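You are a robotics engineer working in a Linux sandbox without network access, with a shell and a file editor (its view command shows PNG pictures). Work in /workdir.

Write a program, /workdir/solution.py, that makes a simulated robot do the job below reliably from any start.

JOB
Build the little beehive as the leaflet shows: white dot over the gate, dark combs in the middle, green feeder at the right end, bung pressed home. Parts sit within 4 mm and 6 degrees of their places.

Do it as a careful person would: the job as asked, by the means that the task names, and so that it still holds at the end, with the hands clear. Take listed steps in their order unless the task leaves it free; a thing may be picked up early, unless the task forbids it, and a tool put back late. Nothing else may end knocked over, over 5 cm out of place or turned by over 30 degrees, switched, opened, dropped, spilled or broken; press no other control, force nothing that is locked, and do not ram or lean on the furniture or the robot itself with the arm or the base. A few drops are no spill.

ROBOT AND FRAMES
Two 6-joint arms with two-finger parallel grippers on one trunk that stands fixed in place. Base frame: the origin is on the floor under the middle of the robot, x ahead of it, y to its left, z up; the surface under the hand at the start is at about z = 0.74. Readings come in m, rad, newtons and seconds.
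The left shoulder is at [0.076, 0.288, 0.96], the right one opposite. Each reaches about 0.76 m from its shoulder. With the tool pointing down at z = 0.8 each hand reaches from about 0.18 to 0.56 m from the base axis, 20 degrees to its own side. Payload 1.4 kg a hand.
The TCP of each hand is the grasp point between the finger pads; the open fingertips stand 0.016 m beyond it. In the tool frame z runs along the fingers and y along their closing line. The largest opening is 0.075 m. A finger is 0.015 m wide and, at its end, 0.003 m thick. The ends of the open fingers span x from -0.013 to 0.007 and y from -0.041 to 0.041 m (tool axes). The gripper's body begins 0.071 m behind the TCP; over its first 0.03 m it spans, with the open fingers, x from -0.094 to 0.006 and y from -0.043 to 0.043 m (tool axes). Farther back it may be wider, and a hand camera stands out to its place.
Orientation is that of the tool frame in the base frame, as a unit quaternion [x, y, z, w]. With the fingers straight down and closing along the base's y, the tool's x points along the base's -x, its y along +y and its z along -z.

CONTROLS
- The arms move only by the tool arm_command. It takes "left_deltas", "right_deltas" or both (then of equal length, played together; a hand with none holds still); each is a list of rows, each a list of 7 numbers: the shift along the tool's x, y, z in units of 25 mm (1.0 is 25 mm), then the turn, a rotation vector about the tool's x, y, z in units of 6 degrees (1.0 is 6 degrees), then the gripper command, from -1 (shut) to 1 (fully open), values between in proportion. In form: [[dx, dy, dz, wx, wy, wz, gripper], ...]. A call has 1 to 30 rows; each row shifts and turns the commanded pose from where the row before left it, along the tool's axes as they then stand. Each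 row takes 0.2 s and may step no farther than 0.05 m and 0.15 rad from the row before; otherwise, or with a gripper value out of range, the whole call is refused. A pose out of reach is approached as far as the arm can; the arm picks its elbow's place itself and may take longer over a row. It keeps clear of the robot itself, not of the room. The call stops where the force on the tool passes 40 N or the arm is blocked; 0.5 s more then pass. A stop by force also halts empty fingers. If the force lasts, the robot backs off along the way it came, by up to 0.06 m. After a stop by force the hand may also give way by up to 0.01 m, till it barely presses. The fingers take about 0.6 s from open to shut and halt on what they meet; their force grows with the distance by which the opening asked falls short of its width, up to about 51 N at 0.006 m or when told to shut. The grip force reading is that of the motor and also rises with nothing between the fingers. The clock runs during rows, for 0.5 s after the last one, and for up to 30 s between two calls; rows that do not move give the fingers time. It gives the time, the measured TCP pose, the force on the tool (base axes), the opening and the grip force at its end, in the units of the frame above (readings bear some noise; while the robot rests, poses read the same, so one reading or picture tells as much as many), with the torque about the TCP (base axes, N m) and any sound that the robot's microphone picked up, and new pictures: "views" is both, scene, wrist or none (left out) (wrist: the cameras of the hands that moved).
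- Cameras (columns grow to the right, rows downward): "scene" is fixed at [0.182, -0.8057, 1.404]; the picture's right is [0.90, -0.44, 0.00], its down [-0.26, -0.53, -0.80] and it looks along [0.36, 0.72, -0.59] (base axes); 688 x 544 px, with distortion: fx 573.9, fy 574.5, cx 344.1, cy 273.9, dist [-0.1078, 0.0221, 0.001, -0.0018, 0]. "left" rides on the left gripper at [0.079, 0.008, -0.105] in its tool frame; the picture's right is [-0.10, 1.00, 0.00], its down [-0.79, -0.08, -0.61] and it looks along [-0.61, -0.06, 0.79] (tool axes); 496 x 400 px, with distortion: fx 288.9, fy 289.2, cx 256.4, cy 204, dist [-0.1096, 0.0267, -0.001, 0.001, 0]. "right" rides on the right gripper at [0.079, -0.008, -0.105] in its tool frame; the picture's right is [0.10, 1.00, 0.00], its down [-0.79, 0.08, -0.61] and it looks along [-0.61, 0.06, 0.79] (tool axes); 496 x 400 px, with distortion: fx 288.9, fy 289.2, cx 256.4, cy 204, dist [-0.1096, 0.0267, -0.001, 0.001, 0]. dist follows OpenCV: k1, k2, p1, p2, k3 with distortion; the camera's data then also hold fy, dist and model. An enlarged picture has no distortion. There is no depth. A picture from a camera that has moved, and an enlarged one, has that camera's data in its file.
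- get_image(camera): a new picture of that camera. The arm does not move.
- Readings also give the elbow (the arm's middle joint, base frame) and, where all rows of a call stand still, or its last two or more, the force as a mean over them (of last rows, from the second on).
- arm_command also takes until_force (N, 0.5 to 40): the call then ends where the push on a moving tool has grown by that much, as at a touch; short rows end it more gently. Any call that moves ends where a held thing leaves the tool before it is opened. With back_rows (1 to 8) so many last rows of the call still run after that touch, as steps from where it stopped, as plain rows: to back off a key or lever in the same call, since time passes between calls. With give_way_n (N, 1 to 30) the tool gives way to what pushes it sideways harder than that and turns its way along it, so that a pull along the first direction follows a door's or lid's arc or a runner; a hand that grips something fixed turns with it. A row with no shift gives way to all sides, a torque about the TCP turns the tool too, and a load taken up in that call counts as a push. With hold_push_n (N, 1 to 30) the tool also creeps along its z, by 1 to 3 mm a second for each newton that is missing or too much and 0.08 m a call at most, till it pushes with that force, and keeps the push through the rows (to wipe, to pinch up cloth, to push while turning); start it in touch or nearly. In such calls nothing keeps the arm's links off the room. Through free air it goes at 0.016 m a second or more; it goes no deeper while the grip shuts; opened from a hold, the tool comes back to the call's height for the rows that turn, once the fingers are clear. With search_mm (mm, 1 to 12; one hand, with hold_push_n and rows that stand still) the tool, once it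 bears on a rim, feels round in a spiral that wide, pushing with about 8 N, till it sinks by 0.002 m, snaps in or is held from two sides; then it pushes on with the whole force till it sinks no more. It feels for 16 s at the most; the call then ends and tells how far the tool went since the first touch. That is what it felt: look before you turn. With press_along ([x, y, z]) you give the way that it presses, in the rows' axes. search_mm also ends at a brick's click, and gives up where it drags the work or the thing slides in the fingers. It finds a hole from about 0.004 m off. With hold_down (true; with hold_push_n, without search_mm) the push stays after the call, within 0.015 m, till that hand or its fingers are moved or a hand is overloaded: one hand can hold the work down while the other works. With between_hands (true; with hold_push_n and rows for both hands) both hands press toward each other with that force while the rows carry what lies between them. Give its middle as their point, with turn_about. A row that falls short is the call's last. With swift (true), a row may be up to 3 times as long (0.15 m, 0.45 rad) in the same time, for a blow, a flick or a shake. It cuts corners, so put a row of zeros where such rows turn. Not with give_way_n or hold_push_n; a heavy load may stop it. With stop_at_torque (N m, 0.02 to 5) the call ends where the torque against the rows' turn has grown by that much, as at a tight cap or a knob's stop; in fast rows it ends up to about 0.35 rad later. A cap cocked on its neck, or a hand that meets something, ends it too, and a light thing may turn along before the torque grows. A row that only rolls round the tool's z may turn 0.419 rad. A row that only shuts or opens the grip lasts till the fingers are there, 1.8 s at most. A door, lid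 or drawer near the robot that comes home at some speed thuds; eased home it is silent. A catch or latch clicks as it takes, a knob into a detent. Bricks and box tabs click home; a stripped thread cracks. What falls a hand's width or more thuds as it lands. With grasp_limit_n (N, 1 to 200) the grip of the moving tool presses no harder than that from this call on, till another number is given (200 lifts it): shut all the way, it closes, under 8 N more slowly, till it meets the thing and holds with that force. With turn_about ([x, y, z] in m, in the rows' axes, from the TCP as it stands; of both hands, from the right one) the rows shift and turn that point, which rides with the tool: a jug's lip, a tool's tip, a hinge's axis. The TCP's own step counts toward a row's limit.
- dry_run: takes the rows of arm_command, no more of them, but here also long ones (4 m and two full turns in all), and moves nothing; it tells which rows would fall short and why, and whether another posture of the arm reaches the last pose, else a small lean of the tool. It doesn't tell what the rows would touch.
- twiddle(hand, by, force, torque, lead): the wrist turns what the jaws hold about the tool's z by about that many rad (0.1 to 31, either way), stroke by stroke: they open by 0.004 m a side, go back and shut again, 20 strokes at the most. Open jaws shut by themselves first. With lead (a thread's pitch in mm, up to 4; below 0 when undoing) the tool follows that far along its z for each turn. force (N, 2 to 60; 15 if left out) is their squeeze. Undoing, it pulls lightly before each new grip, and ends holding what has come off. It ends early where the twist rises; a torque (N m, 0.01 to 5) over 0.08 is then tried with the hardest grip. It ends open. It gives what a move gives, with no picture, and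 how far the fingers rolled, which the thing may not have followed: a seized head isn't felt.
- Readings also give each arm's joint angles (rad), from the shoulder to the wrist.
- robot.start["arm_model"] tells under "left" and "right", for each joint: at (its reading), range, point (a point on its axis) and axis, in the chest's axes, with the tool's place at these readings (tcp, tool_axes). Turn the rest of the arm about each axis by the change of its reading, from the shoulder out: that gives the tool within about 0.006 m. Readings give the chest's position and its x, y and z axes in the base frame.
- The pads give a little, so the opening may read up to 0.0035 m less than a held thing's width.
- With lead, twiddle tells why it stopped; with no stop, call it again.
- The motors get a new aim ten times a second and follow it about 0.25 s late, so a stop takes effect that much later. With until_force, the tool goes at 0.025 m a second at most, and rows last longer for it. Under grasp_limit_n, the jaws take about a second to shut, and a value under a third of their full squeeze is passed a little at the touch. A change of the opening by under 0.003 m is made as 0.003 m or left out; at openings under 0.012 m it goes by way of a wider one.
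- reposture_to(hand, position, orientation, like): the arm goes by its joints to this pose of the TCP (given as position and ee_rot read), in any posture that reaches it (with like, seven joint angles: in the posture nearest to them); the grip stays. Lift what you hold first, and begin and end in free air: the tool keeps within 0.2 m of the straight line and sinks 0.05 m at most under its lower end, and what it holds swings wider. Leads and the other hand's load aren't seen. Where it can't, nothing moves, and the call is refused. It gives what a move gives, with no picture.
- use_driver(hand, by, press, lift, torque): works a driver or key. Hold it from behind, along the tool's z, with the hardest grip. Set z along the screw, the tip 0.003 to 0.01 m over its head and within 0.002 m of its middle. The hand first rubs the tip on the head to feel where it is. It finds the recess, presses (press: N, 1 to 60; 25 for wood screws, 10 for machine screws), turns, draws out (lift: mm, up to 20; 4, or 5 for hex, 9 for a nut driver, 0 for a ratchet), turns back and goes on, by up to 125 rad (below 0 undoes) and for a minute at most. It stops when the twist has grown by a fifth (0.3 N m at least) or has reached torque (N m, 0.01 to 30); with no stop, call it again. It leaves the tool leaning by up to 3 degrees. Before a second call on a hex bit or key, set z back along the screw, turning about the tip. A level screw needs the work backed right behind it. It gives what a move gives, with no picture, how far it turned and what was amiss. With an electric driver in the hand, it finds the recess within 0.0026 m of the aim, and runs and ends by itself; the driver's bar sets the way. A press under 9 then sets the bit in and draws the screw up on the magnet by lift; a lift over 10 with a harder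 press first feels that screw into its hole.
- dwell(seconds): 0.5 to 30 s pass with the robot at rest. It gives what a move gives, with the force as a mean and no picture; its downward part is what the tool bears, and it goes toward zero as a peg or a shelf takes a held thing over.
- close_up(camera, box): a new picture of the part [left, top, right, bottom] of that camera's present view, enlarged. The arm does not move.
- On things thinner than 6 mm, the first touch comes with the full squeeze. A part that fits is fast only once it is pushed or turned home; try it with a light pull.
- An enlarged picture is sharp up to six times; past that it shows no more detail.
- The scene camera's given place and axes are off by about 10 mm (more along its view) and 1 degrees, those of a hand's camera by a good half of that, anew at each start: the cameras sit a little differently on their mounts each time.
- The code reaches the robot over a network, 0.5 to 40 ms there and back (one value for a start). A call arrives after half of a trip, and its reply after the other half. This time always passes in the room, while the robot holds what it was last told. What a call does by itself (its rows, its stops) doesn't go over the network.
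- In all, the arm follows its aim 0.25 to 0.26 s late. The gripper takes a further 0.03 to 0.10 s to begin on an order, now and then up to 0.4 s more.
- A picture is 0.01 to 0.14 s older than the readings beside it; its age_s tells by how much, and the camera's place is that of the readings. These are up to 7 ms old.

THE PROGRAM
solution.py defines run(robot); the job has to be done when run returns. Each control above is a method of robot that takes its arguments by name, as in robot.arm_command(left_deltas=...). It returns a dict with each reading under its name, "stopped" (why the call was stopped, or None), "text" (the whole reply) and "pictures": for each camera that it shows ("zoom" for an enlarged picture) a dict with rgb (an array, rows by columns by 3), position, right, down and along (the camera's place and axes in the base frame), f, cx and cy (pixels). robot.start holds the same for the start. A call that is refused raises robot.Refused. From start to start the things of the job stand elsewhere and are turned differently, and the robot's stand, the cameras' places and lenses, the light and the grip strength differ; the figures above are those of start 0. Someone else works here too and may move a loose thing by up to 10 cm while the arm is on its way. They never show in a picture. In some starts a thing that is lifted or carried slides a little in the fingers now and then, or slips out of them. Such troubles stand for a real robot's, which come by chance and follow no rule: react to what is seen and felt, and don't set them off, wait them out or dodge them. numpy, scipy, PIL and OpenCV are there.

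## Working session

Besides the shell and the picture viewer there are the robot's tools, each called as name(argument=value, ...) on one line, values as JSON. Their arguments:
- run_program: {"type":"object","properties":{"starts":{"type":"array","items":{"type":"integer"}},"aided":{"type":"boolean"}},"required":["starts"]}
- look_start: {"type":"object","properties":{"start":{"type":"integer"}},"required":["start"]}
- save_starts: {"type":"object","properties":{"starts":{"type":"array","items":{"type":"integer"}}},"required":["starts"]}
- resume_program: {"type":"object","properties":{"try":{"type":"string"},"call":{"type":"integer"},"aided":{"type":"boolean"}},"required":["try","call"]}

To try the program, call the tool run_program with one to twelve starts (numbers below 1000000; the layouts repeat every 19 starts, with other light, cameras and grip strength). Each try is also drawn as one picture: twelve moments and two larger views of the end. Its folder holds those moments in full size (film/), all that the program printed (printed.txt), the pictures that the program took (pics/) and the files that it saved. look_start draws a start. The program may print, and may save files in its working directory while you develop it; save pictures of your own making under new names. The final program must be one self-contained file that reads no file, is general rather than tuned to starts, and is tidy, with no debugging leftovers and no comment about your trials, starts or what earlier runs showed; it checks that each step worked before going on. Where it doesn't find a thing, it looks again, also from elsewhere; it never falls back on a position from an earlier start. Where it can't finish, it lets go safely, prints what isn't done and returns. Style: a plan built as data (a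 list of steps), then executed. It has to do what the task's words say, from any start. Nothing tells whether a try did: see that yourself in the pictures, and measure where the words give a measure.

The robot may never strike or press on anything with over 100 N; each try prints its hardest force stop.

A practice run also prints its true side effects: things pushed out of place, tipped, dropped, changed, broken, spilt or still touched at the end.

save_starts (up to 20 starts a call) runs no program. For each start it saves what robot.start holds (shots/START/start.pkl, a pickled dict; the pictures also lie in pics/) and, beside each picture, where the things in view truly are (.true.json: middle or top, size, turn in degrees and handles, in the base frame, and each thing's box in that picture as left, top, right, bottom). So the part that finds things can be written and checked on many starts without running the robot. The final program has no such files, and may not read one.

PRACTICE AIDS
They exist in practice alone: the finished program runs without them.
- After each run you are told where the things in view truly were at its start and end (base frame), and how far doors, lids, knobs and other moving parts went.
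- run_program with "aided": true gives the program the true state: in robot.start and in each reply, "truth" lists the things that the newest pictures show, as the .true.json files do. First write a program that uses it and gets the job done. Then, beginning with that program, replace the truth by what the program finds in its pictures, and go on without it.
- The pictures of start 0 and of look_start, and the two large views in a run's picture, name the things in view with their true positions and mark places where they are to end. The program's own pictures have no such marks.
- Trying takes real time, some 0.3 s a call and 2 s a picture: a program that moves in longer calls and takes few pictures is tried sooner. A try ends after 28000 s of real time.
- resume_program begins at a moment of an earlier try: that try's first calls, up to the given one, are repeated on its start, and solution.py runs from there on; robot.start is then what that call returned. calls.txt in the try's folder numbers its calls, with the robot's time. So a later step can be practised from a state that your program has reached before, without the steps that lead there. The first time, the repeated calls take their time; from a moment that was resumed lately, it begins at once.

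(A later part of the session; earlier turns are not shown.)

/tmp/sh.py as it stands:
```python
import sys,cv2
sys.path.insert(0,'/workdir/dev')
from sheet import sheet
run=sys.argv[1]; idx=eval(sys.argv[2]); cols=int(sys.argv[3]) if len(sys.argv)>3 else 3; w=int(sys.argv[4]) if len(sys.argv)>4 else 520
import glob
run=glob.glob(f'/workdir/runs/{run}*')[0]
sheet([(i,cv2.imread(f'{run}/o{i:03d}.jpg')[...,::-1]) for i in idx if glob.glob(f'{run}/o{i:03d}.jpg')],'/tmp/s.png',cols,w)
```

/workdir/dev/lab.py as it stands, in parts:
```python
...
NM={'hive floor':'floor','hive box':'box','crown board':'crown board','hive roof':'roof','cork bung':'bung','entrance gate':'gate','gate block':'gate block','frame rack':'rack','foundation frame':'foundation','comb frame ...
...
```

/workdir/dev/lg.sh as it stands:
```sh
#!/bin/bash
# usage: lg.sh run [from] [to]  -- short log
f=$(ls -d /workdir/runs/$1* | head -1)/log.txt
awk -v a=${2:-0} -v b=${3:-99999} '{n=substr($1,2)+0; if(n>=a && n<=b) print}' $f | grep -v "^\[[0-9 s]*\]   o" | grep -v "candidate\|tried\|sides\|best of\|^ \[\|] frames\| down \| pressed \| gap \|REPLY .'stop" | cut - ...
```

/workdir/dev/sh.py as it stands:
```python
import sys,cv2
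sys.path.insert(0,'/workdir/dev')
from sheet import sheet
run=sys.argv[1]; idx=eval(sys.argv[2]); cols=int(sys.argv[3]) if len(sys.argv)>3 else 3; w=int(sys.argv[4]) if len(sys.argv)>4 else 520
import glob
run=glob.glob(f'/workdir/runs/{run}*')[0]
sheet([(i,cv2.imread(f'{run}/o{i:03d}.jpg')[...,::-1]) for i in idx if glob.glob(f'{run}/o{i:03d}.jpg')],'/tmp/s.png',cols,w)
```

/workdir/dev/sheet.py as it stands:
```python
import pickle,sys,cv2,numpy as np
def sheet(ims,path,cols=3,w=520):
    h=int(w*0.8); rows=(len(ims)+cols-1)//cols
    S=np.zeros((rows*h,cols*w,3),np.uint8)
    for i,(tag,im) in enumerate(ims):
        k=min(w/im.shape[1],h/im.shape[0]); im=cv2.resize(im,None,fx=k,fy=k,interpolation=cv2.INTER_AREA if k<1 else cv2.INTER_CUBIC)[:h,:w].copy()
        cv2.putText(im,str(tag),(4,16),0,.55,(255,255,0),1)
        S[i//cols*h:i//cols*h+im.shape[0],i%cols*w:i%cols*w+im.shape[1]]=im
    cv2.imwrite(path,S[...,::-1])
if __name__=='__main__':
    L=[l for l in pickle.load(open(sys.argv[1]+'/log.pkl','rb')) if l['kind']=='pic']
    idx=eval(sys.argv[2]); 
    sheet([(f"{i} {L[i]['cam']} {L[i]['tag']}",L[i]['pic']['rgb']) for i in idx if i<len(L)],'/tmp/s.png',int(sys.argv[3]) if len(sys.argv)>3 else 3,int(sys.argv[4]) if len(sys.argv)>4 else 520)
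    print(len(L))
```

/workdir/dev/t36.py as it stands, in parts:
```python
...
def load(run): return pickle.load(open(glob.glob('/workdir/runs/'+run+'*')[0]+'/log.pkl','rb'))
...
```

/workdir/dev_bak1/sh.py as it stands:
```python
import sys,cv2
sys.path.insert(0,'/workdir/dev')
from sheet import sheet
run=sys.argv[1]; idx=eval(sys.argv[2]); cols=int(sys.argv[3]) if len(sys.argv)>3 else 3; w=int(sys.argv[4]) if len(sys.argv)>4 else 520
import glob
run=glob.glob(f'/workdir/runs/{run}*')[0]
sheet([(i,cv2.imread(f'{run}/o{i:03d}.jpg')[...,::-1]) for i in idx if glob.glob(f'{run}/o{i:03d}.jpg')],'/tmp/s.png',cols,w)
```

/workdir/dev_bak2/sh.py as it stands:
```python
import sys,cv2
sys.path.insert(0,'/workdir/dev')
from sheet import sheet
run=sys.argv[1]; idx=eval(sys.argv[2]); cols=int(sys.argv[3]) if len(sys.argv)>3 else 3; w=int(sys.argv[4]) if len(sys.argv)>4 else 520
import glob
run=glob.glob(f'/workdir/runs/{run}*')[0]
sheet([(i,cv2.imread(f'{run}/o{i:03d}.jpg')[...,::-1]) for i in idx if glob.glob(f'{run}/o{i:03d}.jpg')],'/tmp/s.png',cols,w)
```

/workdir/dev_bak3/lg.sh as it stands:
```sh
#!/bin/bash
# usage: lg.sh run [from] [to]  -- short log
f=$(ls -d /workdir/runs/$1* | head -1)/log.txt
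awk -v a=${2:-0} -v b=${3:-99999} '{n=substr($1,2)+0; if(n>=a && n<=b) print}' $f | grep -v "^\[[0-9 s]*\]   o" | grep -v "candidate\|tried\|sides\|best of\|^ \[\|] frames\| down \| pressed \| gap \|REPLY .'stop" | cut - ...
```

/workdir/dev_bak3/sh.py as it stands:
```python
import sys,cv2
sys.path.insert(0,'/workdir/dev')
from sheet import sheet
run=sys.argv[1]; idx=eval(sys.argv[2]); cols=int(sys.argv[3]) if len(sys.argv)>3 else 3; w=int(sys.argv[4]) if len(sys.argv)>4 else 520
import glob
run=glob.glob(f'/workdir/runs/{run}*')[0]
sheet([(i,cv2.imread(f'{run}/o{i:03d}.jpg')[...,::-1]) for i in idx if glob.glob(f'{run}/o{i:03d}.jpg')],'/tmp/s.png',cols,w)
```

View /tmp/s.png

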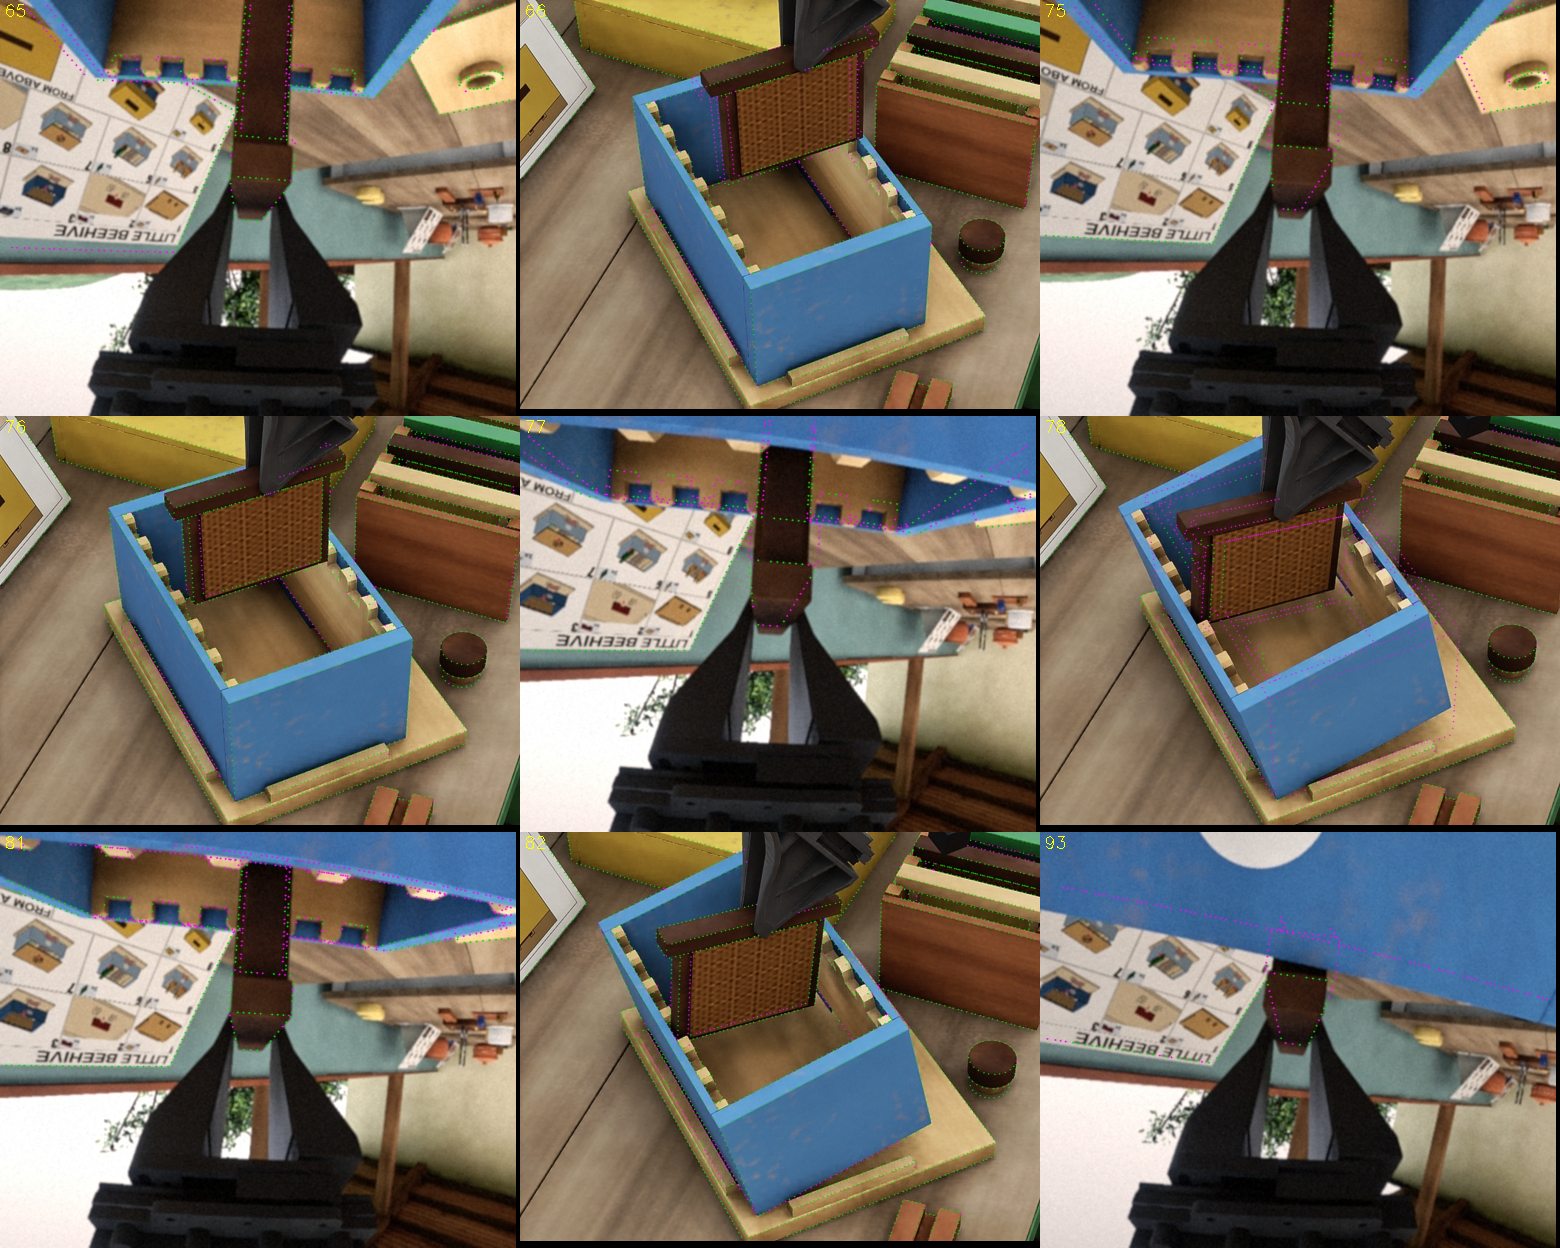

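```bash
cd /workdir/dev; cat > t40.py <<'EOF'
from lab import *
import glob
run=glob.glob(f'/workdir/runs/{sys.argv[1]}*')[0] if (sys:=__import__('sys')) else 0
a,b=int(sys.argv[2]),int(sys.argv[3]); names=sys.argv[4].split(',')
st,log=pickle.load(open(run+'/log.pkl','rb'))
off=int(sys.argv[5]) if len(sys.argv)>5 else 0
for i,(n,k,r) in enumerate(log,1+off):
    if a<=i<=b:
        h='left' if 'left_deltas' in k else 'right'
        s=f"{i} {n[:7]} {len(k.get(h+'_deltas',[]))}"
        if n=='arm_command': s+=f" {h[0]} {np.array(r[h+'_position'])*1e3} F{np.array(r[h+'_wrist_force'])} gap {r[h+'_finger_gap']*1e3:.1f} {r['stopped'] or ''}"
        for t in r.get('truth') or []:
            if NM.get(t['name']) in names and (t['name'] not in('comb frame','foundation frame') or t['centre'][2]>.8 or len(sys.argv)>6): s+=f" | {NM[t['name']]} {np.array(t['centre'])*1e3} y{t['yaw']} t{t['tilt']}"
        print(s)
EOF
python3 t40.py 020_start46 157 190 comb,box; python3 sh.py 020_start46 "[64,68,70,74]" 2 780
```

```text
157 arm_com 6 r [ 502.  -397.3  857.3] F[0.2 0.9 2.6] gap 30.8  | box [631. -16. 813.] y-44.0 t0
158 arm_com 3 r [ 502.7 -398.   857.6] F[0.2 0.3 3.2] gap 18.7  | box [631. -16. 813.] y-44.0 t0
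159 arm_com 12 r [ 502.3 -397.6  964.7] F[ 0.3  0.4 -3.3] gap 18.7  | box [631. -16. 813.] y-44.0 t0 | comb [ 515. -393.  903.] y-93.0 t0
160 get_ima 0 | box [631. -16. 813.] y-44.0 t0 | comb [ 515. -393.  903.] y-93.0 t0
161 close_u 0 | box [631. -16. 813.] y-44.0 t0 | comb [ 515. -393.  903.] y-93.0 t0
162 arm_com 30 r [ 626.6 -152.8 1009.1] F[-7.5 -2.2 -3.6] gap 18.7  | box [631. -16. 813.] y-44.0 t0 | comb [ 638. -148.  948.] y-64.0 t0
163 arm_com 18 r [610.3 -12.5 987.7] F[ 0.  -0.1 -0.8] gap 18.7  | box [631. -16. 813.] y-44.0 t0 | comb [613. -10. 931.] y-45.0 t0
164 get_ima 0 | box [631. -16. 813.] y-44.0 t0 | comb [613. -10. 931.] y-45.0 t0
165 close_u 0 | box [631. -16. 813.] y-44.0 t0 | comb [613. -10. 931.] y-45.0 t0
166 arm_com 5 r [ 615.8   -7.1 1004.9] F[ 0.3  0.1 -0.7] gap 18.7  | box [631. -16. 813.] y-44.0 t0 | comb [615.  -6. 928.] y-44.0 t0
167 arm_com 5 r [614.6  -8.1 998.6] F[1.7 0.4 0.3] gap 18.7  | box [631. -16. 813.] y-44.0 t0 | comb [616.  -5. 932.] y-44.0 t1
168 arm_com 5 r [612.1  -7.7 984.6] F[-0.6 -1.  -1.9] gap 18.7  | box [631. -16. 813.] y-44.0 t0 | comb [616.  -4. 931.] y-44.0 t1
169 arm_com 4 r [617.4  -5.1 966.4] F[-1.9 -0.8  0.5] gap 18.7  | box [631. -16. 813.] y-44.0 t0 | comb [616.  -5. 900.] y-44.0 t2
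170 get_ima 0 | box [631. -16. 813.] y-44.0 t0 | comb [616.  -5. 900.] y-44.0 t2
171 close_u 0 | box [631. -16. 813.] y-44.0 t0 | comb [616.  -5. 900.] y-44.0 t2
172 arm_com 5 r [619.5  -2.7 970.7] F[ 1.   0.  -1.8] gap 18.7  | box [631. -16. 813.] y-44.0 t0 | comb [634.   6. 945.] y-44.0 t5
173 arm_com 5 r [621.2  -2.3 998.7] F[-4.  -2.5  0.2] gap 18.7  | box [631. -16. 813.] y-44.0 t0 | comb [618.  -1. 906.] y-44.0 t2
174 arm_com 5 r [618.7  -3.1 968.5] F[6.  2.4 0. ] gap 18.7  | box [631. -16. 813.] y-44.0 t0 | comb [620.   0. 902.] y-44.0 t1
175 arm_com 5 r [617.8  -3.7 971. ] F[ 4.6  2.2 -1.3] gap 18.7  | box [631. -16. 813.] y-44.0 t0 | comb [622.   1. 912.] y-44.0 t0
176 arm_com 5 r [ 622.9   -1.1 1006.8] F[-3.  -1.2 -0.5] gap 18.7  | box [631. -16. 813.] y-44.0 t0 | comb [627.   3. 941.] y-44.0 t4
177 arm_com 5 r [ 621.7   -1.8 1001. ] F[-1.9 -0.4 -0.1] gap 18.7  | box [631. -16. 813.] y-44.0 t0 | comb [624.   2. 935.] y-44.0 t3
178 arm_com 5 r [620.   -2.9 988.1] F[-2.2 -1.2 -1.3] gap 18.7  | box [631. -16. 813.] y-44.0 t0 | comb [622.   1. 922.] y-44.0 t1
179 arm_com 5 r [618.1  -4.  990.7] F[-5.4 -2.1 -1.6] gap 18.7  | box [631. -16. 813.] y-44.0 t0 | comb [620.   0. 925.] y-44.0 t1
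180 get_ima 0 | box [631. -16. 813.] y-44.0 t0 | comb [620.   0. 926.] y-44.0 t1
181 close_u 0 | box [631. -16. 813.] y-44.0 t0 | comb [621.   0. 927.] y-44.0 t1
182 arm_com 5 r [614.7  -4.8 966.1] F[ 6.9  2.6 -0.4] gap 18.7  | box [631. -16. 813.] y-44.0 t0 | comb [615.  -3. 899.] y-44.0 t3
183 arm_com 5 r [617.   -3.7 989.7] F[0.5 1.  0.3] gap 18.7  | box [631. -16. 813.] y-44.0 t0 | comb [619.  -1. 924.] y-44.0 t0
184 arm_com 5 r [618.8  -3.1 976.7] F[-2.3  0.1 -1.1] gap 18.7  | box [631. -16. 813.] y-44.0 t0 | comb [621.   0. 911.] y-44.0 t0
185 arm_com 6 r [619.4  -2.6 966.8] F[-1.7 -0.7 -0.8] gap 18.7  | box [631. -16. 813.] y-44.0 t0 | comb [618.  -1. 901.] y-44.0 t1
186 arm_com 10 r [625.1   4.1 957.1] F[4.2 2.  7.4] gap 18.7  | box [640.  -8. 827.] y-44.0 t12 | comb [640.  14. 899.] y-43.0 t6
187 get_ima 0 | box [640.  -7. 827.] y-44.0 t12 | comb [640.  14. 899.] y-43.0 t6
188 close_u 0 | box [640.  -7. 827.] y-44.0 t13 | comb [640.  14. 898.] y-43.0 t6
189 arm_com 5 r [630.7  13.2 958.8] F[-4.7 -2.   1.8] gap 18.7  | box [644.  -3. 832.] y-44.0 t18 | comb [645.  21. 899.] y-44.0 t6
190 arm_com 5 r [634.6  14.9 959.3] F[-8.7 -5.2 -0.1] gap 18.7  | box [645.  -2. 833.] y-44.0 t19 | comb [646.  23. 899.] y-44.0 t5
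```

View /tmp/s.png

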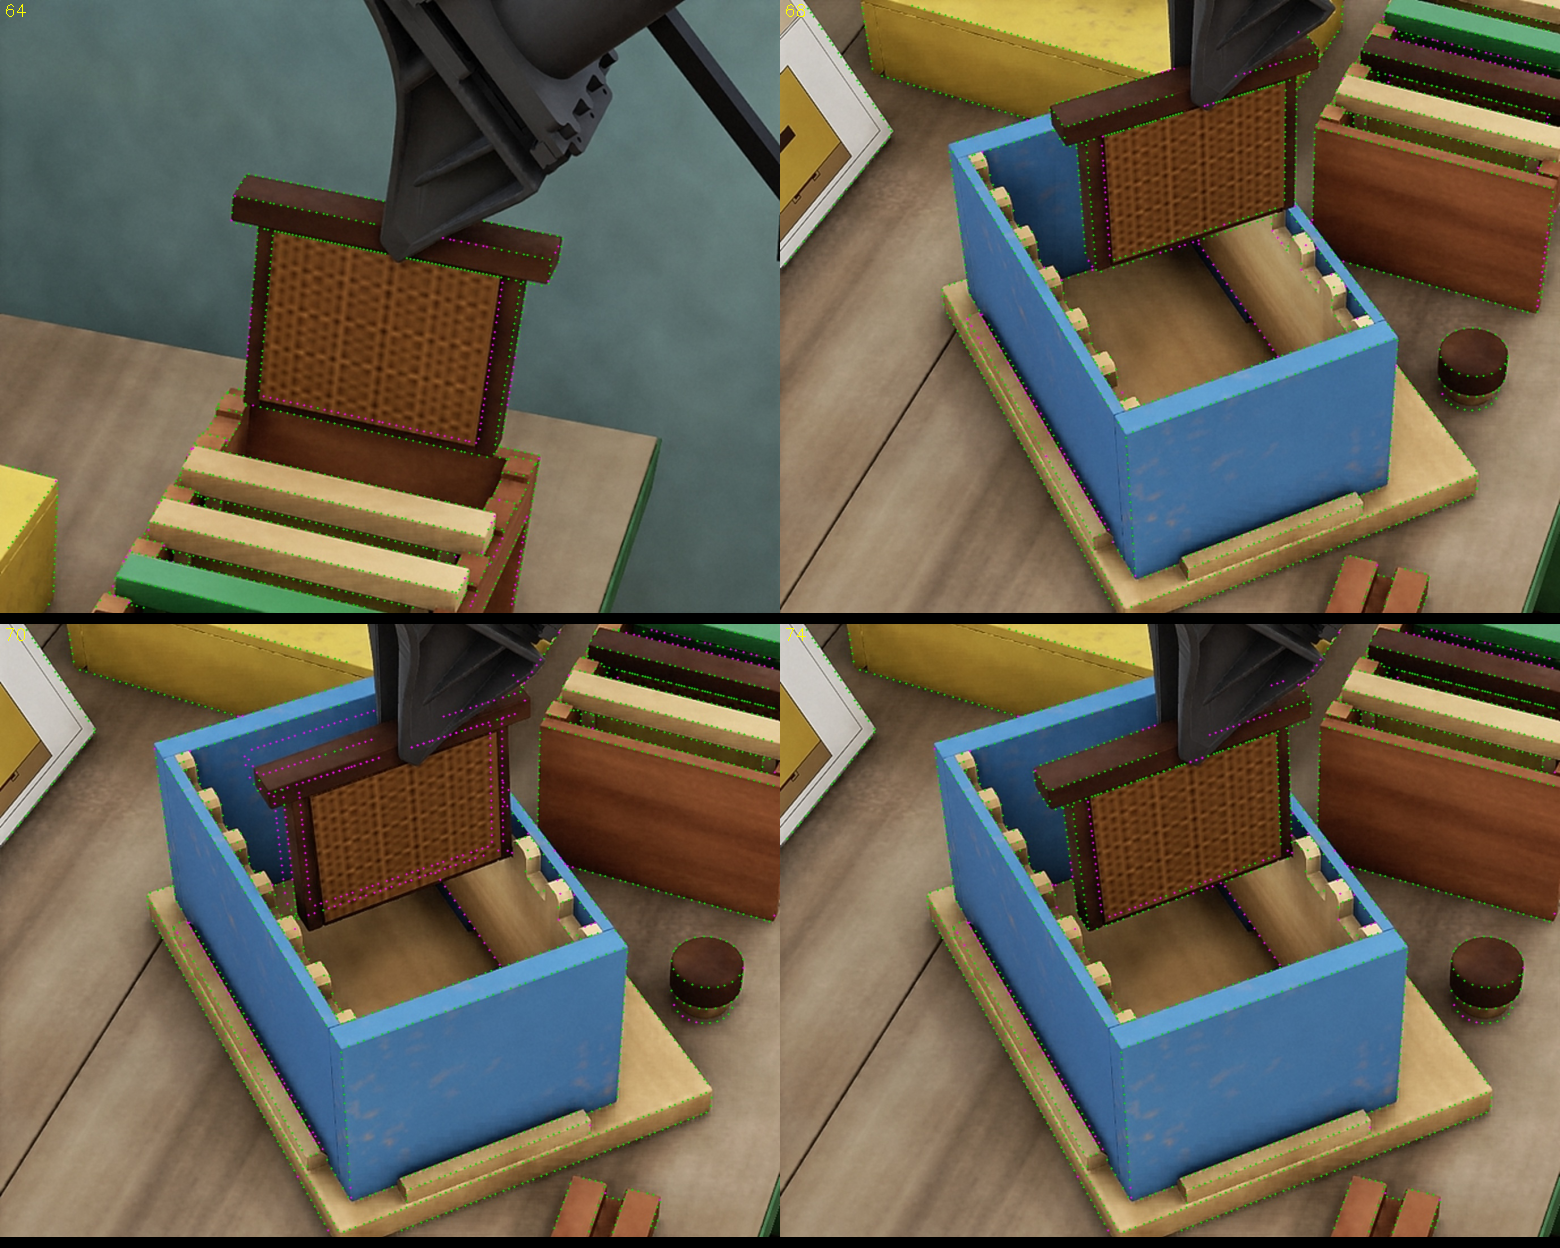

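```bash
cd /workdir/dev; cat t36.py; python3 t36.py 020_start46 160 186; python3 - <<'EOF'
import pickle
st,log=pickle.load(open('/workdir/runs/020_start46/log.pkl','rb'))
for i in (165,166,167,168,169,170,171,172,173): 
    n,k,r=log[i-1]; print(i,n,r.get('time_s'),r.get('right_joint angles'),r.get('text','')[:0])
print(log[171][2]['text'][:900])
EOF
```

```text
from lab import *
import sys,glob,re
def load(run): return pickle.load(open(glob.glob('/workdir/runs/'+run+'*')[0]+'/log.pkl','rb'))
st,log=load(sys.argv[1])
if len(sys.argv)>4:
    st,l0=load(sys.argv[4]); log=l0[:int(sys.argv[5])]+log
a,b=int(sys.argv[2]),int(sys.argv[3])
cmd={h:read_pose(st,h) for h in SIDE}
for n,(name,k,r) in enumerate(log,1):
    for h in SIDE:
        rows=k.get(h+'_deltas')
        if rows:
            cs=[]
            for row in rows: cmd[h]=cmd[h]@nudge(np.r_[np.array(row[:3])*.025,np.array(row[3:6])*math.radians(6)]); cs.append(cmd[h])
            T=read_pose(r,h); q=joints_of(h,r[h+'_joint angles'])
            if r['stopped']: cmd[h]=T
            if a<=n<=b: print(n,h[0],len(rows),'p',T[:3,3]*1e3,'q',np.round(q*1e3).astype(int),'lead',np.round((ik(h,cs[-2])[0]-q)*1e3).astype(int),'rest',np.round((ik(h,cs[-1])[0]-q)*1e3).astype(int),'F',np.array(r[h+'_wrist_force']),r[h+'_finger_gap'],(r['stopped'] or '')[:18],r.get('heard',''))
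162 r 30 p [ 626.6 -152.8 1009.1] q [ 202  693  967  649 -218 -129] lead [-11   0   6   0 -14  -7] rest [  1  24 -35  18 -19 -12] F [-7.5 -2.2 -3.6] 0.0187  
163 r 18 p [610.3 -12.5 987.7] q [ 415 1103  274  984 -304 -213] lead [  2   9 -34   1 -18 -10] rest [  2   9 -34   1 -18 -10] F [ 0.  -0.1 -0.8] 0.0187  
166 r 5 p [ 615.8   -7.1 1004.9] q [ 421 1051  340  908 -300 -216] lead [   5   44 -100   32   12  -12] rest [   0   44 -100   48   -2   -2] F [ 0.3  0.1 -0.7] 0.0187  
167 r 5 p [614.6  -8.1 998.6] q [ 421 1061  337  920 -300 -216] lead [  5  63 -97  50  -3   0] rest [  0  36 -97  34  -3   0] F [1.7 0.4 0.3] 0.0187  
168 r 5 p [612.1  -7.7 984.6] q [ 422 1100  298  953 -300 -216] lead [  5  26 -58  16  -3   0] rest [ -1  -2 -58   1  -3   0] F [-0.6 -1.  -1.9] 0.0187  
169 r 4 p [617.4  -5.1 966.4] q [ 426 1133  304  925 -293 -222] lead [  3  39 -64  16   7 -10] rest [  3  39 -64  16   7 -10] F [-1.9 -0.8  0.5] 0.0187  
172 r 5 p [619.5  -2.7 970.7] q [ 424 1166  229  949 -302 -216] lead [  0 -42  11 -33 -18  11] rest [  0 -38  11 -29  -5   0] F [ 1.   0.  -1.8] 0.0187  
173 r 5 p [621.2  -2.3 998.7] q [ 424 1051  380  850 -300 -215] lead [   0   64 -140   90   -6   -1] rest [   0   92 -140   90   -6   -1] F [-4.  -2.5  0.2] 0.0187  
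174 r 5 p [618.7  -3.1 968.5] q [ 424 1084  401  855 -300 -216] lead [  0 -16 -29 -12  -4   1] rest [  0 -13 -50   8  -4   1] F [6.  2.4 0. ] 0.0187  
175 r 5 p [617.8  -3.7 971. ] q [ 424 1080  401  862 -300 -216] lead [  0 -11 -97  25  -4   0] rest [  0  16 -96  25  -4   0] F [ 4.6  2.2 -1.3] 0.0187  
176 r 5 p [ 622.9   -1.1 1006.8] q [ 426 1068  323  869 -300 -216] lead [ -2  -1 -21   3  -4   0] rest [ -2  29 -20  18  -4   0] F [-3.  -1.2 -0.5] 0.0187  
177 r 5 p [ 621.7   -1.8 1001. ] q [ 424 1065  344  867 -300 -216] lead [  0  31 -32   9  -4   1] rest [  0  43 -69  40  -4   1] F [-1.9 -0.4 -0.1] 0.0187  
178 r 5 p [620.   -2.9 988.1] q [ 424 1061  389  855 -300 -215] lead [  0  25 -46  23  -4  -1] rest [  0  30 -71  41  -4  -1] F [-2.2 -1.2 -1.3] 0.0187  
179 r 5 p [618.1  -4.  990.7] q [ 424 1058  380  869 -300 -216] lead [ -1  21 -15   0  -4   1] rest [ -1  24 -37  15  -4   1] F [-5.4 -2.1 -1.6] 0.0187  
182 r 5 p [614.7  -4.8 966.1] q [ 426 1084  401  878 -300 -222] lead [  5  -9 -32  -9  -3  -8] rest [  0  -5 -53   6  -3   2] F [ 6.9  2.6 -0.4] 0.0187  
183 r 5 p [617.   -3.7 989.7] q [ 426 1070  360  887 -300 -216] lead [  -1   57 -120   45   -4    9] rest [  -1   64 -120   52   -4   -2] F [0.5 1.  0.3] 0.0187  
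184 r 5 p [618.8  -3.1 976.7] q [ 424 1072  401  855 -300 -216] lead [  1  19 -65  31  -4   0] rest [  1  25 -92  48  -4  -1] F [-2.3  0.1 -1.1] 0.0187  
185 r 6 p [619.4  -2.6 966.8] q [ 424 1107  365  876 -300 -216] lead [  1  37 -39  15  -3   0] rest [  1  37 -39  15  -3   0] F [-1.7 -0.7 -0.8] 0.0187  
186 r 10 p [625.1   4.1 957.1] q [ 429  908  855  464 -309 -216] lead [  2  20  35   8  22 -14] rest [  2  20  35   8  22 -14] F [4.2 2.  7.4] 0.0187  
165 close_up None None 
166 arm_command 354.2 [0.421, 1.051, 0.0, 0.34, 0.908, 1.271, -0.216] 
167 arm_command 355.7 [0.421, 1.061, 0.0, 0.337, 0.92, 1.271, -0.216] 
168 arm_command 357.3 [0.422, 1.1, 0.0, 0.298, 0.953, 1.271, -0.216] 
169 arm_command 358.6 [0.426, 1.133, 0.0, 0.304, 0.925, 1.278, -0.222] 
170 get_image None None 
171 close_up None None 
172 arm_command 362.3 [0.424, 1.166, 0.0, 0.229, 0.949, 1.269, -0.216] 
173 arm_command 363.8 [0.424, 1.051, 0.0, 0.38, 0.85, 1.271, -0.215] 
time_s: 362.3
left_position: [0.1879, 0.4797, 0.9592]
left_ee_rot: [-0.463, 0.885, 0.022, 0.042]
left_wrist_force: [-0.1, -1.4, 1.3]
left_torque: [-0.04, 0.0, -0.05]
left_finger_gap: 0.0218
left_gripper_force: 0.0
left_joint angles: [-0.955, -0.113, 0.0, 2.004, 1.157, 1.571, 0.009]
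left_elbow: [0.0539, 0.2921, 1.2222]
right_position: [0.6195, -0.0027, 0.9707]
right_ee_rot: [-0.343, 0.846, 0.178, 0.368]
right_wrist_force: [1.0, 0.0, -1.8]
right_torque: [-0.06, 0.07, 0.03]
right_finger_gap: 0.0187
right_gripper_force: 52.9
right_joint angles: [0.424, 1.166, 0.0, 0.229, 0.949, 1.269, -0.216]
right_elbow: [0.2989, -0.1919, 1.0639]
right joints allow a turn about the tool's z of: [0.0, -1.745]
chest position: [-0.0001, -0.0001, 0.9599]
chest axes: [[1.0, 0.0, 0.0], [0.0, 1.0, 0.0], [0.0, 0.0, 1.0]]
```

```bash
cd /workdir/dev; ./lg.sh 020_start51 0 260 | cut -c1-135
```

```text
[28 76s 87] FOUND  box 9,-0[10] roo 7,-1 rac 5,-1 com 5,-1 fou 5,-1 fou 5,-1 fee 5,-1 com 5,-1 fou 5,-1 flo 6,-0[84] cro 6,-0 gat 5,-1 
[28 76s 125] ROUTE floor (604,-12,740,-16) l35[-34 -68]>(551,-72,740,-98) 0.5
[41 140s 169] at grasp [-6.   2.1 -9.7  1.5  2.9 -0.6]
[41 140s 169] MISHAP the fingers did not get to the floor
[42 142s 170] ROUTE floor (604,-12,740,-16) r25[-34 -68]>(551,-72,740,-98) 0.9
[51 176s 191] at grasp [ 0.8 -0.6 -0.1 -0.  -0.2  0.5]
[65 194s 212] ROUTE gate (396,9,746,117) r12[0 0]>(487,-62,759,82) 0.1
[69 203s 220] at grasp [ 0.1 -1.1 -0.9 -0.1 -0.2 -0.2]
[86 224s 244] aimed [0.7] [ 1.6 -2.1  7.8 -0.  -0.6  0.3] | err [-1.  -0.  -0.1] t0
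[87 226s 246] dipped [-0.8  0.6 -2.3  0.9  0.2  0.2] | err [-1.2  0.2 -2.2] t1
[88 227s 247] dipped [-0.5  1.  -2.9  0.9  0.4  0.3] | err [-1.5 -1.2 -2.8] t1
[92 231s 251] aimed [0.7] [ 0.9 -1.3  4.9  0.1 -0.5 -0. ] | err [-1.5  0.1 -1.9] t0
[93 232s 253] dipped [-0.9  1.1 -3.8  0.9  0.2 -0.1] | err [-1.2 -0.3 -3.7] t1
[94 234s 254] dipped [-0.6  1.5 -4.6  1.   0.3 -0. ] | err [-1.4 -1.6 -4.5] t1
[98 237s 259] aimed [0.6] [ 1.2 -1.4  6.8 -0.1 -0.3 -0.1] | err [-1.6 -0.9 -2.1] t0
[99 239s 261] dipped [-1.4  1.6 -4.1  0.9  0.5 -0.1] | err [-0.6 -0.8 -2.9] t1
[100 240s 262] dipped [-0.9  2.1 -4.7  1.   0.6 -0.1] | err [-1.1 -1.2 -3.5] t1
[104 244s 266] aimed [0.4] [ 1.5 -1.9  6.3 -0.2 -0.2  0. ] | err [-1.1 -0.3 -2.6] t0
[105 245s 267] dipped [-0.4  0.6 -3.4  0.6  0.5  0.1] | err [-1.7 -0.9 -3.3] t1
[106 247s 268] dipped [-0.8  0.1 -4.6  0.7  0.5 -0. ] | err [-0.2 -1.2 -3.5] t1
[113 255s 277] aimed [0.6] [ 1.9 -1.4  6.5 -0.3 -0.2  0.1] | err [-1.4 -1.  -2.3] t0
[114 256s 278] dipped [ 0.5  1.8 -3.9  0.6  0.6  0.2] | err [-1.6 -2.  -3.8] t1
[115 258s 280] dipped [ 0.3  1.3 -4.5  0.6  0.6  0.2] | err [-1.3 -1.6 -3.4] t1
[120 263s 285] aimed [0.8] [ 1.  -1.5  6.2 -0.1 -0.2  0.1] | err [-1.5 -0.7 -2.7] t0
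[121 264s 286] dipped [-1.4  1.5 -3.9  0.9  0.6  0. ] | err [-0.7 -0.5 -3.8] t1
[122 266s 288] dipped [-1.1  1.6 -4.6  1.   0.6  0. ] | err [-1.  -1.6 -3.4] t1
[122 266s 288] MISHAP the gate does not go in
[123 268s 290] ROUTE gate (487,-62,817,82) >(488,-61,759,82) 0.0
[130 273s 298] aimed [0.8] [ 2.2 -3.2  9.3 -0.5 -0.5 -0.1] | err [-1.4 -0.1 -0.6] t0
[131 275s 299] dipped [-0.7  0.3 -2.1  0.6  0.3 -0.2] | err [-1.2 -0.6 -1. ] t1
[132 276s 301] dipped [-0.9  0.1 -2.7  0.7  0.4 -0.2] | err [-1.1 -0.4 -1.6] t1
[136 280s 305] aimed [1.] [ 2.1 -3.6 10.  -0.5 -0.4 -0.2] | err [-0.2 -0.6 -1.9] t1
[137 282s 307] dipped [-1.   0.4 -3.8  0.8  0.6 -0.2] | err [-1.  -0.6 -2.6] t1
[138 283s 308] dipped [-1.   0.3 -4.4  1.1  0.8 -0.2] | err [-0.1 -0.3 -3.2] t2
[141 285s 311] aimed [0.8] [ 2.1 -2.1  9.4 -0.2 -0.  -0.1] | err [-1.4 -0.1 -1.5] t0
[142 287s 313] dipped [-0.5  2.2 -4.1  1.   0.9 -0. ] | err [-1.7 -1.4 -3. ] t1
[143 289s 314] dipped [-0.6  2.2 -4.8  1.2  1.2 -0. ] | err [-1.6 -1.3 -3.6] t2
[148 294s 320] aimed [1.] [ 2.8 -3.6  9.9 -0.4 -0.3 -0. ] | err [-1.  -0.6 -2. ] t0
[149 296s 321] dipped [ 0.1  0.4 -3.2  0.8  0.6  0. ] | err [-1.1 -1.4 -3. ] t1
[150 297s 323] dipped [ -0.4   0.1 -14.8   1.2   1.   -0. ] | err [-0.7 -1.1 -2.7] t2
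[157 304s 330] left [ 0.   0.3 -0.6  0.4 -0.3 -0.1] | err [-0.7 -0.5 -1. ] t0
[157 304s 330] ROUTE box (723,355,739,-103) l62[-111    0]>(572,-73,758,-98) 5.0
[171 345s 355] at grasp [-1.9  0.3 -4.4 -0.4  1.3  0.3]
[173 349s 359] MISHAP stopped in row 8 (left hand): the arm was blocked; the commanded pose is now the measured one
[173 349s 359] ROUTE box (705,359,761,-103) >(572,-73,758,-98) 2.4
[183 369s 381] aimed [0.8] [0.5 1.3 7.6 0.4 0.2 0. ] | err [ 0.5 -0.4 -0.8] t0
[184 371s 383] dipped [-1.1 -2.5 -8.3 -0.9  0.8  0.1] | err [ 0.   0.2 -1.7] t1
[191 378s 391] left [ 1.  -0.   0.2  0.1  0.  -0.1] | err [ 0.4 -0.2 -0.1] t0
[191 378s 391] ROUTE comb (421,-442,749,85) r35[ 0 14]>(575,-57,770,82) 0.9
[199 404s 405] at grasp [ 0.3  0.4 -1.1  0.1 -0.1 -0.1]
[221 441s 442] aimed [1.4] [ 2.1  1.3  5.4 -0.3 -0.3  0.2] | err [-1.6 -1.  -0.8] t1
[223 441s 444] aimed [0.4] [ 0.1 -0.2  5.7 -0.4 -0.2 -0.1] | err [-0.6  0.2  0.5] t0
[224 443s 446] dipped [-1.4  4.8 -6.   0.6  0.6  0.1] | err [-0.3 -1.  -1.2] t1
[235 458s 464] aimed [5.9] [ 0.8  2.5  3.2 -0.7 -0.1  0.3] | err [-1.9 -0.7  1.5] t1
[245 472s 480] aimed [1.1] [ 0.7 -0.3  6.4 -1.8 -0.7  0. ] | err [-0.7  0.  -0.2] t2
[255 485s 498] aimed [1.8] [ 0.3  0.2  5.1 -1.6 -0.8  0.1] | err [ 0.4  0.5 -0.6] t2
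[256 486s 500] dipped [-0.2  1.6 -0.5 -1.1 -0.5  0.2] | err [ 0.1 -0.3 -2.2] t1
[257 488s 501] dipped [-0.2  1.5 -1.5 -1.1 -0.4  0.2] | err [ 0.  -0.2 -3.1] t1
```

```bash
cd /workdir/dev; ./lg.sh 020_start51 257 760 | cut -c1-125 | sed 's/  */ /g' | awk '{$2="";$3=""; print}'
```

```text
[257   dipped [-0.2 1.5 -1.5 -1.1 -0.4 0.2] | err [ 0. -0.2 -3.1] t1
[268   aimed [2.3] [ 1.7 0.3 6.6 -0.5 -0.2 0. ] | err [-0.6 -0.2 0.9] t1
[276   aimed [0.5] [ 0.7 -0.7 7.3 -1. -0.2 0. ] | err [-1.4 -0.2 -0.3] t1
[277   dipped [-0.8 1.3 -4. -0. 0.5 0.1] | err [-0.7 -1. -1.7] t1
[278   dipped [ -0.8 1.6 -11.6 0.4 0.7 0.1] | err [ 0.2 -0.4 -1.3] t1
[285   left [ 0. 0.6 -1.4 -0. -0. 0.1] | err [-1. 0.8 -0.6] t0
[285   ROUTE comb (435,-279,749,86) r35[0 0]>(571,-90,769,82) 0.5
[291   at grasp [ 0.1 -0.1 -1.3 0.1 0.4 -0.2]
[309   aimed [0.2] [ 1. -0.7 6.7 -0.5 -0.2 -0.1] | err [-1.6 -1.1 -0.5] t1
[312   aimed [0.9] [ 2. 0.5 5.8 -0.6 -0.2 0.1] | err [ 1. 0.2 -0.5] t1
[313   dipped [ 0.2 4.1 -7. 0.6 0.6 0.1] | err [ 0.8 -0.5 -1.2] t0
[319   aimed [0.7] [ 1.3 -0.6 7.1 -0.7 -0.4 0.1] | err [-0.5 -0. 0.4] t2
[321   aimed [0.3] [ 0.1 -0.8 6.2 -0.8 -0.5 -0.2] | err [ 0.6 0.2 -0.5] t2
[322   dipped [ 0. 1.6 -3.7 0.1 0.1 -0. ] | err [-0.2 -1. -1.4] t1
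[323   dipped [ 0.1 2.1 -12.2 0.6 0.5 -0. ] | err [-0. -1.7 -0.9] t0
[330   left [ 0.1 0.4 -1.3 -0.1 -0.1 0.1] | err [-0.3 0.3 -0.5] t0
[330   ROUTE foundation (426,-402,749,85) r54[0 0]>(586,11,770,82) 1.3
[337   at grasp [-0.6 -1.2 -1.1 0.5 0.3 -0.1]
[359   aimed [1.5] [-0.3 1.9 3. -0.5 0. -0. ] | err [-4. -0.7 0.9] t1
[368   aimed [1.] [ 2.9 0.3 9.6 -0.8 -1.1 0.2] | err [-0.1 0.5 -0.5] t2
[369   dipped [ 1.2 3.1 -4.7 0.2 -0.1 0.2] | err [-0.6 0.3 -1.8] t1
[370   dipped [ -0.6 4.6 -13.6 0.8 0.6 0.2] | err [-0.6 0.2 -1.7] t0
[381   aimed [0.9] [ 0.2 -0.2 6.7 -1.3 -0.7 0.1] | err [-2.5 -1. 1.1] t2
[388   aimed [0.5] [ 0.1 -0.4 6.2 -0.9 -1. 0.3] | err [-0.7 0.2 -0.4] t2
[389   dipped [-0.6 1.1 -2.5 -0.3 -0.5 0.3] | err [-0.8 -0.8 -2.1] t1
[390   dipped [ -0.1 1.3 -10.4 -0.1 -0.3 0.3] | err [-0.2 -1. -2. ] t1
[397   left [ 0.2 0.7 -0.1 -0.1 -0.3 -0.2] | err [-0.1 0.3 0.8] t0
[397   ROUTE foundation (431,-361,749,86) r45[0 0]>(581,-22,769,82) 0.9
[402   at grasp [ 1.5 -1.3 1.4 0.2 0.2 -0.2]
[424   aimed [1.2] [ 3. 0.1 4.3 -0.8 -0.5 0.2] | err [-1.9 -1.4 0.2] t1
[426   aimed [0.9] [ 1.4 -1.2 4.4 -0.8 -0.6 -0. ] | err [-0.2 -0.1 0.2] t1
[427   dipped [ 0.7 1.3 -4.3 -0. 0. 0.1] | err [-0.3 -0. -1.4] t0
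[428   dipped [ -0.4 3.4 -14. 0.7 0.7 0.1] | err [-1.1 0.4 -1.2] t1
[439   aimed [5.8] [ 4.5 2.2 6.1 -1. -1.1 0.6] | err [-2.8 0.1 1.4] t1
[449   aimed [5.3] [ 3.2 2. 5.4 -1.2 -0.8 0.5] | err [-1.4 0.4 -0.2] t2
[459   aimed [2.5] [ 1.5 0.3 8.2 -1.4 -1.1 0.2] | err [-0.7 1.2 0.6] t2
[460   dipped [ 1.6 2. 0.1 -0.9 -0.6 0.4] | err [-1.6 -0.1 -1.5] t1
[461   dipped [ 2. 2.2 -0.8 -0.8 -0.6 0.4] | err [-2. -0.3 -2.4] t1
[469   aimed [0.9] [ 1.1 -0.5 4.4 -0.9 0.5 -0.4] | err [-3.9 -1.1 1.7] t2
[472   aimed [0.4] [ 0.8 -0.5 5.9 -0.4 -0.1 -0.1] | err [-1.2 0.1 0.3] t1
[473   dipped [ 0.2 1.7 -6.4 0.4 0.7 0. ] | err [-1.3 -0.9 -1. ] t2
[480   MISHAP the foundation is not where it was
[491   ROUTE foundation (584,-19,767,83) r45[ 0 14]>(581,-22,769,82) 1.3
[496   at grasp [ 1.2 0.1 0.4 -0.1 -0.1 0.4]
[514   aimed [1.7] [ 2. 1.8 5.5 -0.1 -0.2 0.1] | err [-0.5 0.5 -0.6] t1
[521   aimed [0.9] [ 2.1 0.5 6.6 -0.2 -0.4 0.2] | err [-0.2 -0.2 0.4] t1
[522   dipped [ 0.8 3.1 -7.1 0.8 0.5 0.2] | err [ 0. 0.1 -0.3] t0
[533   aimed [0.5] [ 1.7 -0.9 8.6 -1. -0.3 -0.2] | err [-2.1 -0.2 0.9] t1
[534   dipped [ 1.4 1.5 -8.9 0.1 0.8 -0.1] | err [-1.6 -0.3 0.4] t1
[541   MISHAP the foundation is not where it was
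[552   ROUTE foundation (583,-18,767,82) r45[0 0]>(581,-22,769,82) 1.2
[557   at grasp [ 1.5 -0.5 0.9 0. -0.1 -0.1]
[568   aimed [0.9] [ 1.8 0.7 4.3 0.2 -0.2 0.2] | err [-1.1 -0.1 -0.9] t0
[569   dipped [ 1.4 3.1 -8.1 1. 0.6 0.3] | err [-0.5 -0.7 -1.2] t1
[578   aimed [0.9] [ 1.5 -0.3 6.7 -0.6 -0.2 -0.1] | err [-1.8 -1. 1. ] t1
[579   dipped [ 0.8 1.8 -5.6 0.3 0.6 -0. ] | err [-1.1 -0.7 -0.3] t1
[586   left [ 0.3 0.4 -0.2 -0.1 0.3 -0. ] | err [-0.2 0.9 0.6] t0
[586   ROUTE foundation (440,-237,749,86) r35[0 0]>(567,-123,769,82) 0.5
[596   at grasp [ 0.3 -0.7 -0.5 0. -0. -0.1]
[610   aimed [0.6] [ 1.1 -0.1 5.9 -0.2 -0. 0.1] | err [-1.4 -1.1 -0.3] t0
[611   dipped [-0.7 2.4 -9.4 1.3 0.8 0. ] | err [-1.4 -1.5 -0.6] t1
[616   aimed [0.7] [ 1.8 -1.7 8.9 -1.2 -0.1 0. ] | err [-0.1 0.6 1.2] t1
[617   dipped [ 0.2 1.1 -6.6 0.4 0.9 0.2] | err [-1.2 -0.6 0.7] t1
[624   left [ 0.2 0.8 0.1 0. -0. -0.1] | err [0.1 0.2 0.9] t0
[624   ROUTE feeder (436,-319,749,85) r25[0 0]>(562,-156,770,82) 0.3
[628   at grasp [-0.1 0.2 -0.2 -0.2 0. -0.3]
[643   aimed [0.5] [-0.3 -0.9 7.3 -0.2 0. -0.1] | err [-1.1 -2.3 0.3] t1
[644   dipped [-2.2 3.1 -7.7 1.5 0.8 -0.1] | err [-1.1 -3. -0.7] t0
[649   aimed [0.8] [ 1.4 -1.6 7.2 -0.9 -0.4 0.1] | err [ 0.9 -0.4 -0.3] t2
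[650   dipped [ 0.1 0.4 -3.8 0.2 0.4 0.1] | err [ 1.3 -0.2 -1.3] t1
[651   dipped [ -0.4 1.4 -14.7 1.1 0.8 0.1] | err [ 1. -0.9 -1.2] t1
[658   left [ 0.5 0.3 -0.4 -0.1 0.1 -0.2] | err [-0.4 -0.1 0.6] t0
[658   ROUTE crown board (468,356,739,58) l45[3 6]>(575,-72,868,82) 0.9
[671   at grasp [-5.1 1.4 -4.1 0.4 0.5 0.4]
[686   aimed [0.8] [-0.8 -0.7 7.3 0.3 -0.2 -0.1] | err [ 5.5 -3.5 7.3] t0
[687   dipped [-2. -1.6 5.3 0.3 -0.2 -0.2] | err [ 5.9 -3.7 5.4] t0
[688   dipped [-2.8 -2.4 5. 0.2 0. -0.2] | err [ 6.8 -3.9 5. ] t0
[698   aimed [1.6] [-1.8 -2.1 9.4 -0.3 0. -0.1] | err [ 7.3 -1.1 9.4] t0
[705   aimed [0.9] [-1. -1.4 8.8 -1.1 0.4 0.1] | err [ 4.4 -2. 3.6] t1
[706   dipped [-0.8 -2.4 3.2 -1. 0.1 0.1] | err [ 5.5 -1.8 1. ] t1
[707   dipped [-1.3 -4.3 0.8 -1.2 0.1 -0.1] | err [ 5.2 -1.2 0.5] t0
[712   left [ 1. -6. 0.9 -1.3 -0.8 0.9] | err [ 2.6 -1.1 0.7] t0
[712   ROUTE box (573,-73,763,-98) r25[ 0 -66]>(575,-71,758,-98) 0.3
[726   at grasp [ -3.7 -4.5 -29.8 -1.5 2.2 0.1]
[726   MISHAP the fingers did not get to the box
[727   ROUTE box (573,-73,762,-98) r25[ 34 -66]>(575,-71,758,-98) 1.1
[736   at grasp [ -2. -4.5 -29.2 -1. 1.4 -0.1]
[736   MISHAP the fingers did not get to the box
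[737   ROUTE box (573,-73,762,-98) r25[-34 -66]>(575,-71,758,-98) 1.2
[747   at grasp [ -3.5 -4.4 -30.2 -1.7 2.2 -0.1]
[747   MISHAP the fingers did not get to the box
[748   ROUTE box (573,-73,762,-98) r35[ 0 -66]>(575,-71,758,-98) 1.4
[757   at grasp [ -8.8 -8.8 -29.9 -3.3 2.4 -0.7]
[757   MISHAP the fingers did not get to the box
[758   ROUTE box (573,-72,762,-98) r12[ 34 -66]>(575,-71,758,-98) 1.6
```

```bash
cd /workdir/dev; awk '{n=substr($1,2)+0; if(n>=658 && n<=713) print}' ../runs/020_start51/log.txt | cut -c1-230 | sed 's/  */ /g' | grep "  *o[0-9]\|best"
```

```text
[658 1105s 1221] o257 fee:0.4/77/0.4 com:0.2/58/0.3 BAD comb
[658 1105s 1222] o259 com:0.4/28/0.4 fee:0.4/85/0.4 
[658 1105s 1222] best of feeder [5.6] [ 0.1 0. -0. 0. -0. 0. ]
[658 1105s 1222] best of feeder [4.7] [ 1.4 0.8 0.3 0.3 -0.9 0.2]
[665 1130s 1240] o261 cro:0.6/305/0.1 left[ 4.8 2.2 -3.6 -0.6 0.8 0.1] 
[665 1130s 1240] best of crown board [6.7] [-0. 0.1 -0. 0. 0. 0. ]
[665 1130s 1240] best of crown board [6.] [-0.7 -0.2 0.5 0. 0. 0.1]
[675 1144s 1254] o263 cro:0.9/252/0.8 left[ 3.7 1.8 1.8 0.5 -0.5 0.2] crow[-4.7 -0.7 5.3 -0.1 -0.3 0.5] 
[679 1160s 1275] o265 box:0.6/216/0.2 fee:0.3/17/0.3 fou:0.1/14/0.3 cro:0.4/241/0.2 BAD feeder foundation
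[679 1160s 1275] o267 box:0.6/224/0.2 cro:0.4/233/0.2 
[679 1160s 1275] best of crown board [3.4] [ 0. 0.1 0. 0.1 -0. 0. ]
[679 1160s 1275] best of crown board [6.6] [-0.9 2.5 0.6 -0.2 -0.5 6.8]
[679 1160s 1276] best of box [5.] [-0.1 -0.1 0. -0. -0. 0. ]
[679 1160s 1276] best of box [5.2] [ 5. -2.4 6.8 -0. -0.1 -0.1]
[679 1160s 1277] o269 box:0.7/208/0.2 cro:0.7/222/0.7 
[684 1168s 1287] o271 cro:0.7/272/0.7 left[ 3. -1.7 1.1 0.1 0.3 -0.2] 
[690 1174s 1298] o273 box:0.7/155/0.4 cro:0.7/241/0.4 left[-1. -0.3 -2. -0.1 -0.1 0.1] crow[-0.8 -1.9 -0.5 0.6 -0.4 0.4] 
[690 1174s 1298] best of crown board [5.4] [-0. -0. 0. 0. -0. 0.]
[690 1174s 1298] best of crown board [5.6] [ 3.1 0.4 1.9 1.7 -0.9 1. ]
[690 1174s 1298] best of box [5.4] [-0.2 0. -0. 0. -0.1 0. ]
[690 1174s 1299] best of box [5.5] [ 0.7 -1.6 3.6 -1.7 -1.1 -0. ]
[700 1189s 1321] o275 box:0.7/145/0.4 cro:0.8/249/0.8 left[ 3.1 0.6 -0.7 0.3 -0. -0.3] 
[700 1189s 1321] best of box [5.3] [-0.2 -0. 0.1 -0.1 -0.1 0. ]
[700 1189s 1321] best of box [6.4] [ 0.8 -2. 4.5 -1.7 -0.2 -0. ]
[700 1189s 1322] o277 cro:0.8/277/0.7 
[712 1206s 1343] o279 left[ 1.2 -1.4 3.9 -0.4 0.6 0.2] crow[ 2.8 -1.4 0.2 -1. -0.9 1. ] 
```

```bash
cd /workdir/dev; python3 sh.py 020_start51 "[263,264,269,270,271,272]" 2 760
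```

```text
(no output)
```

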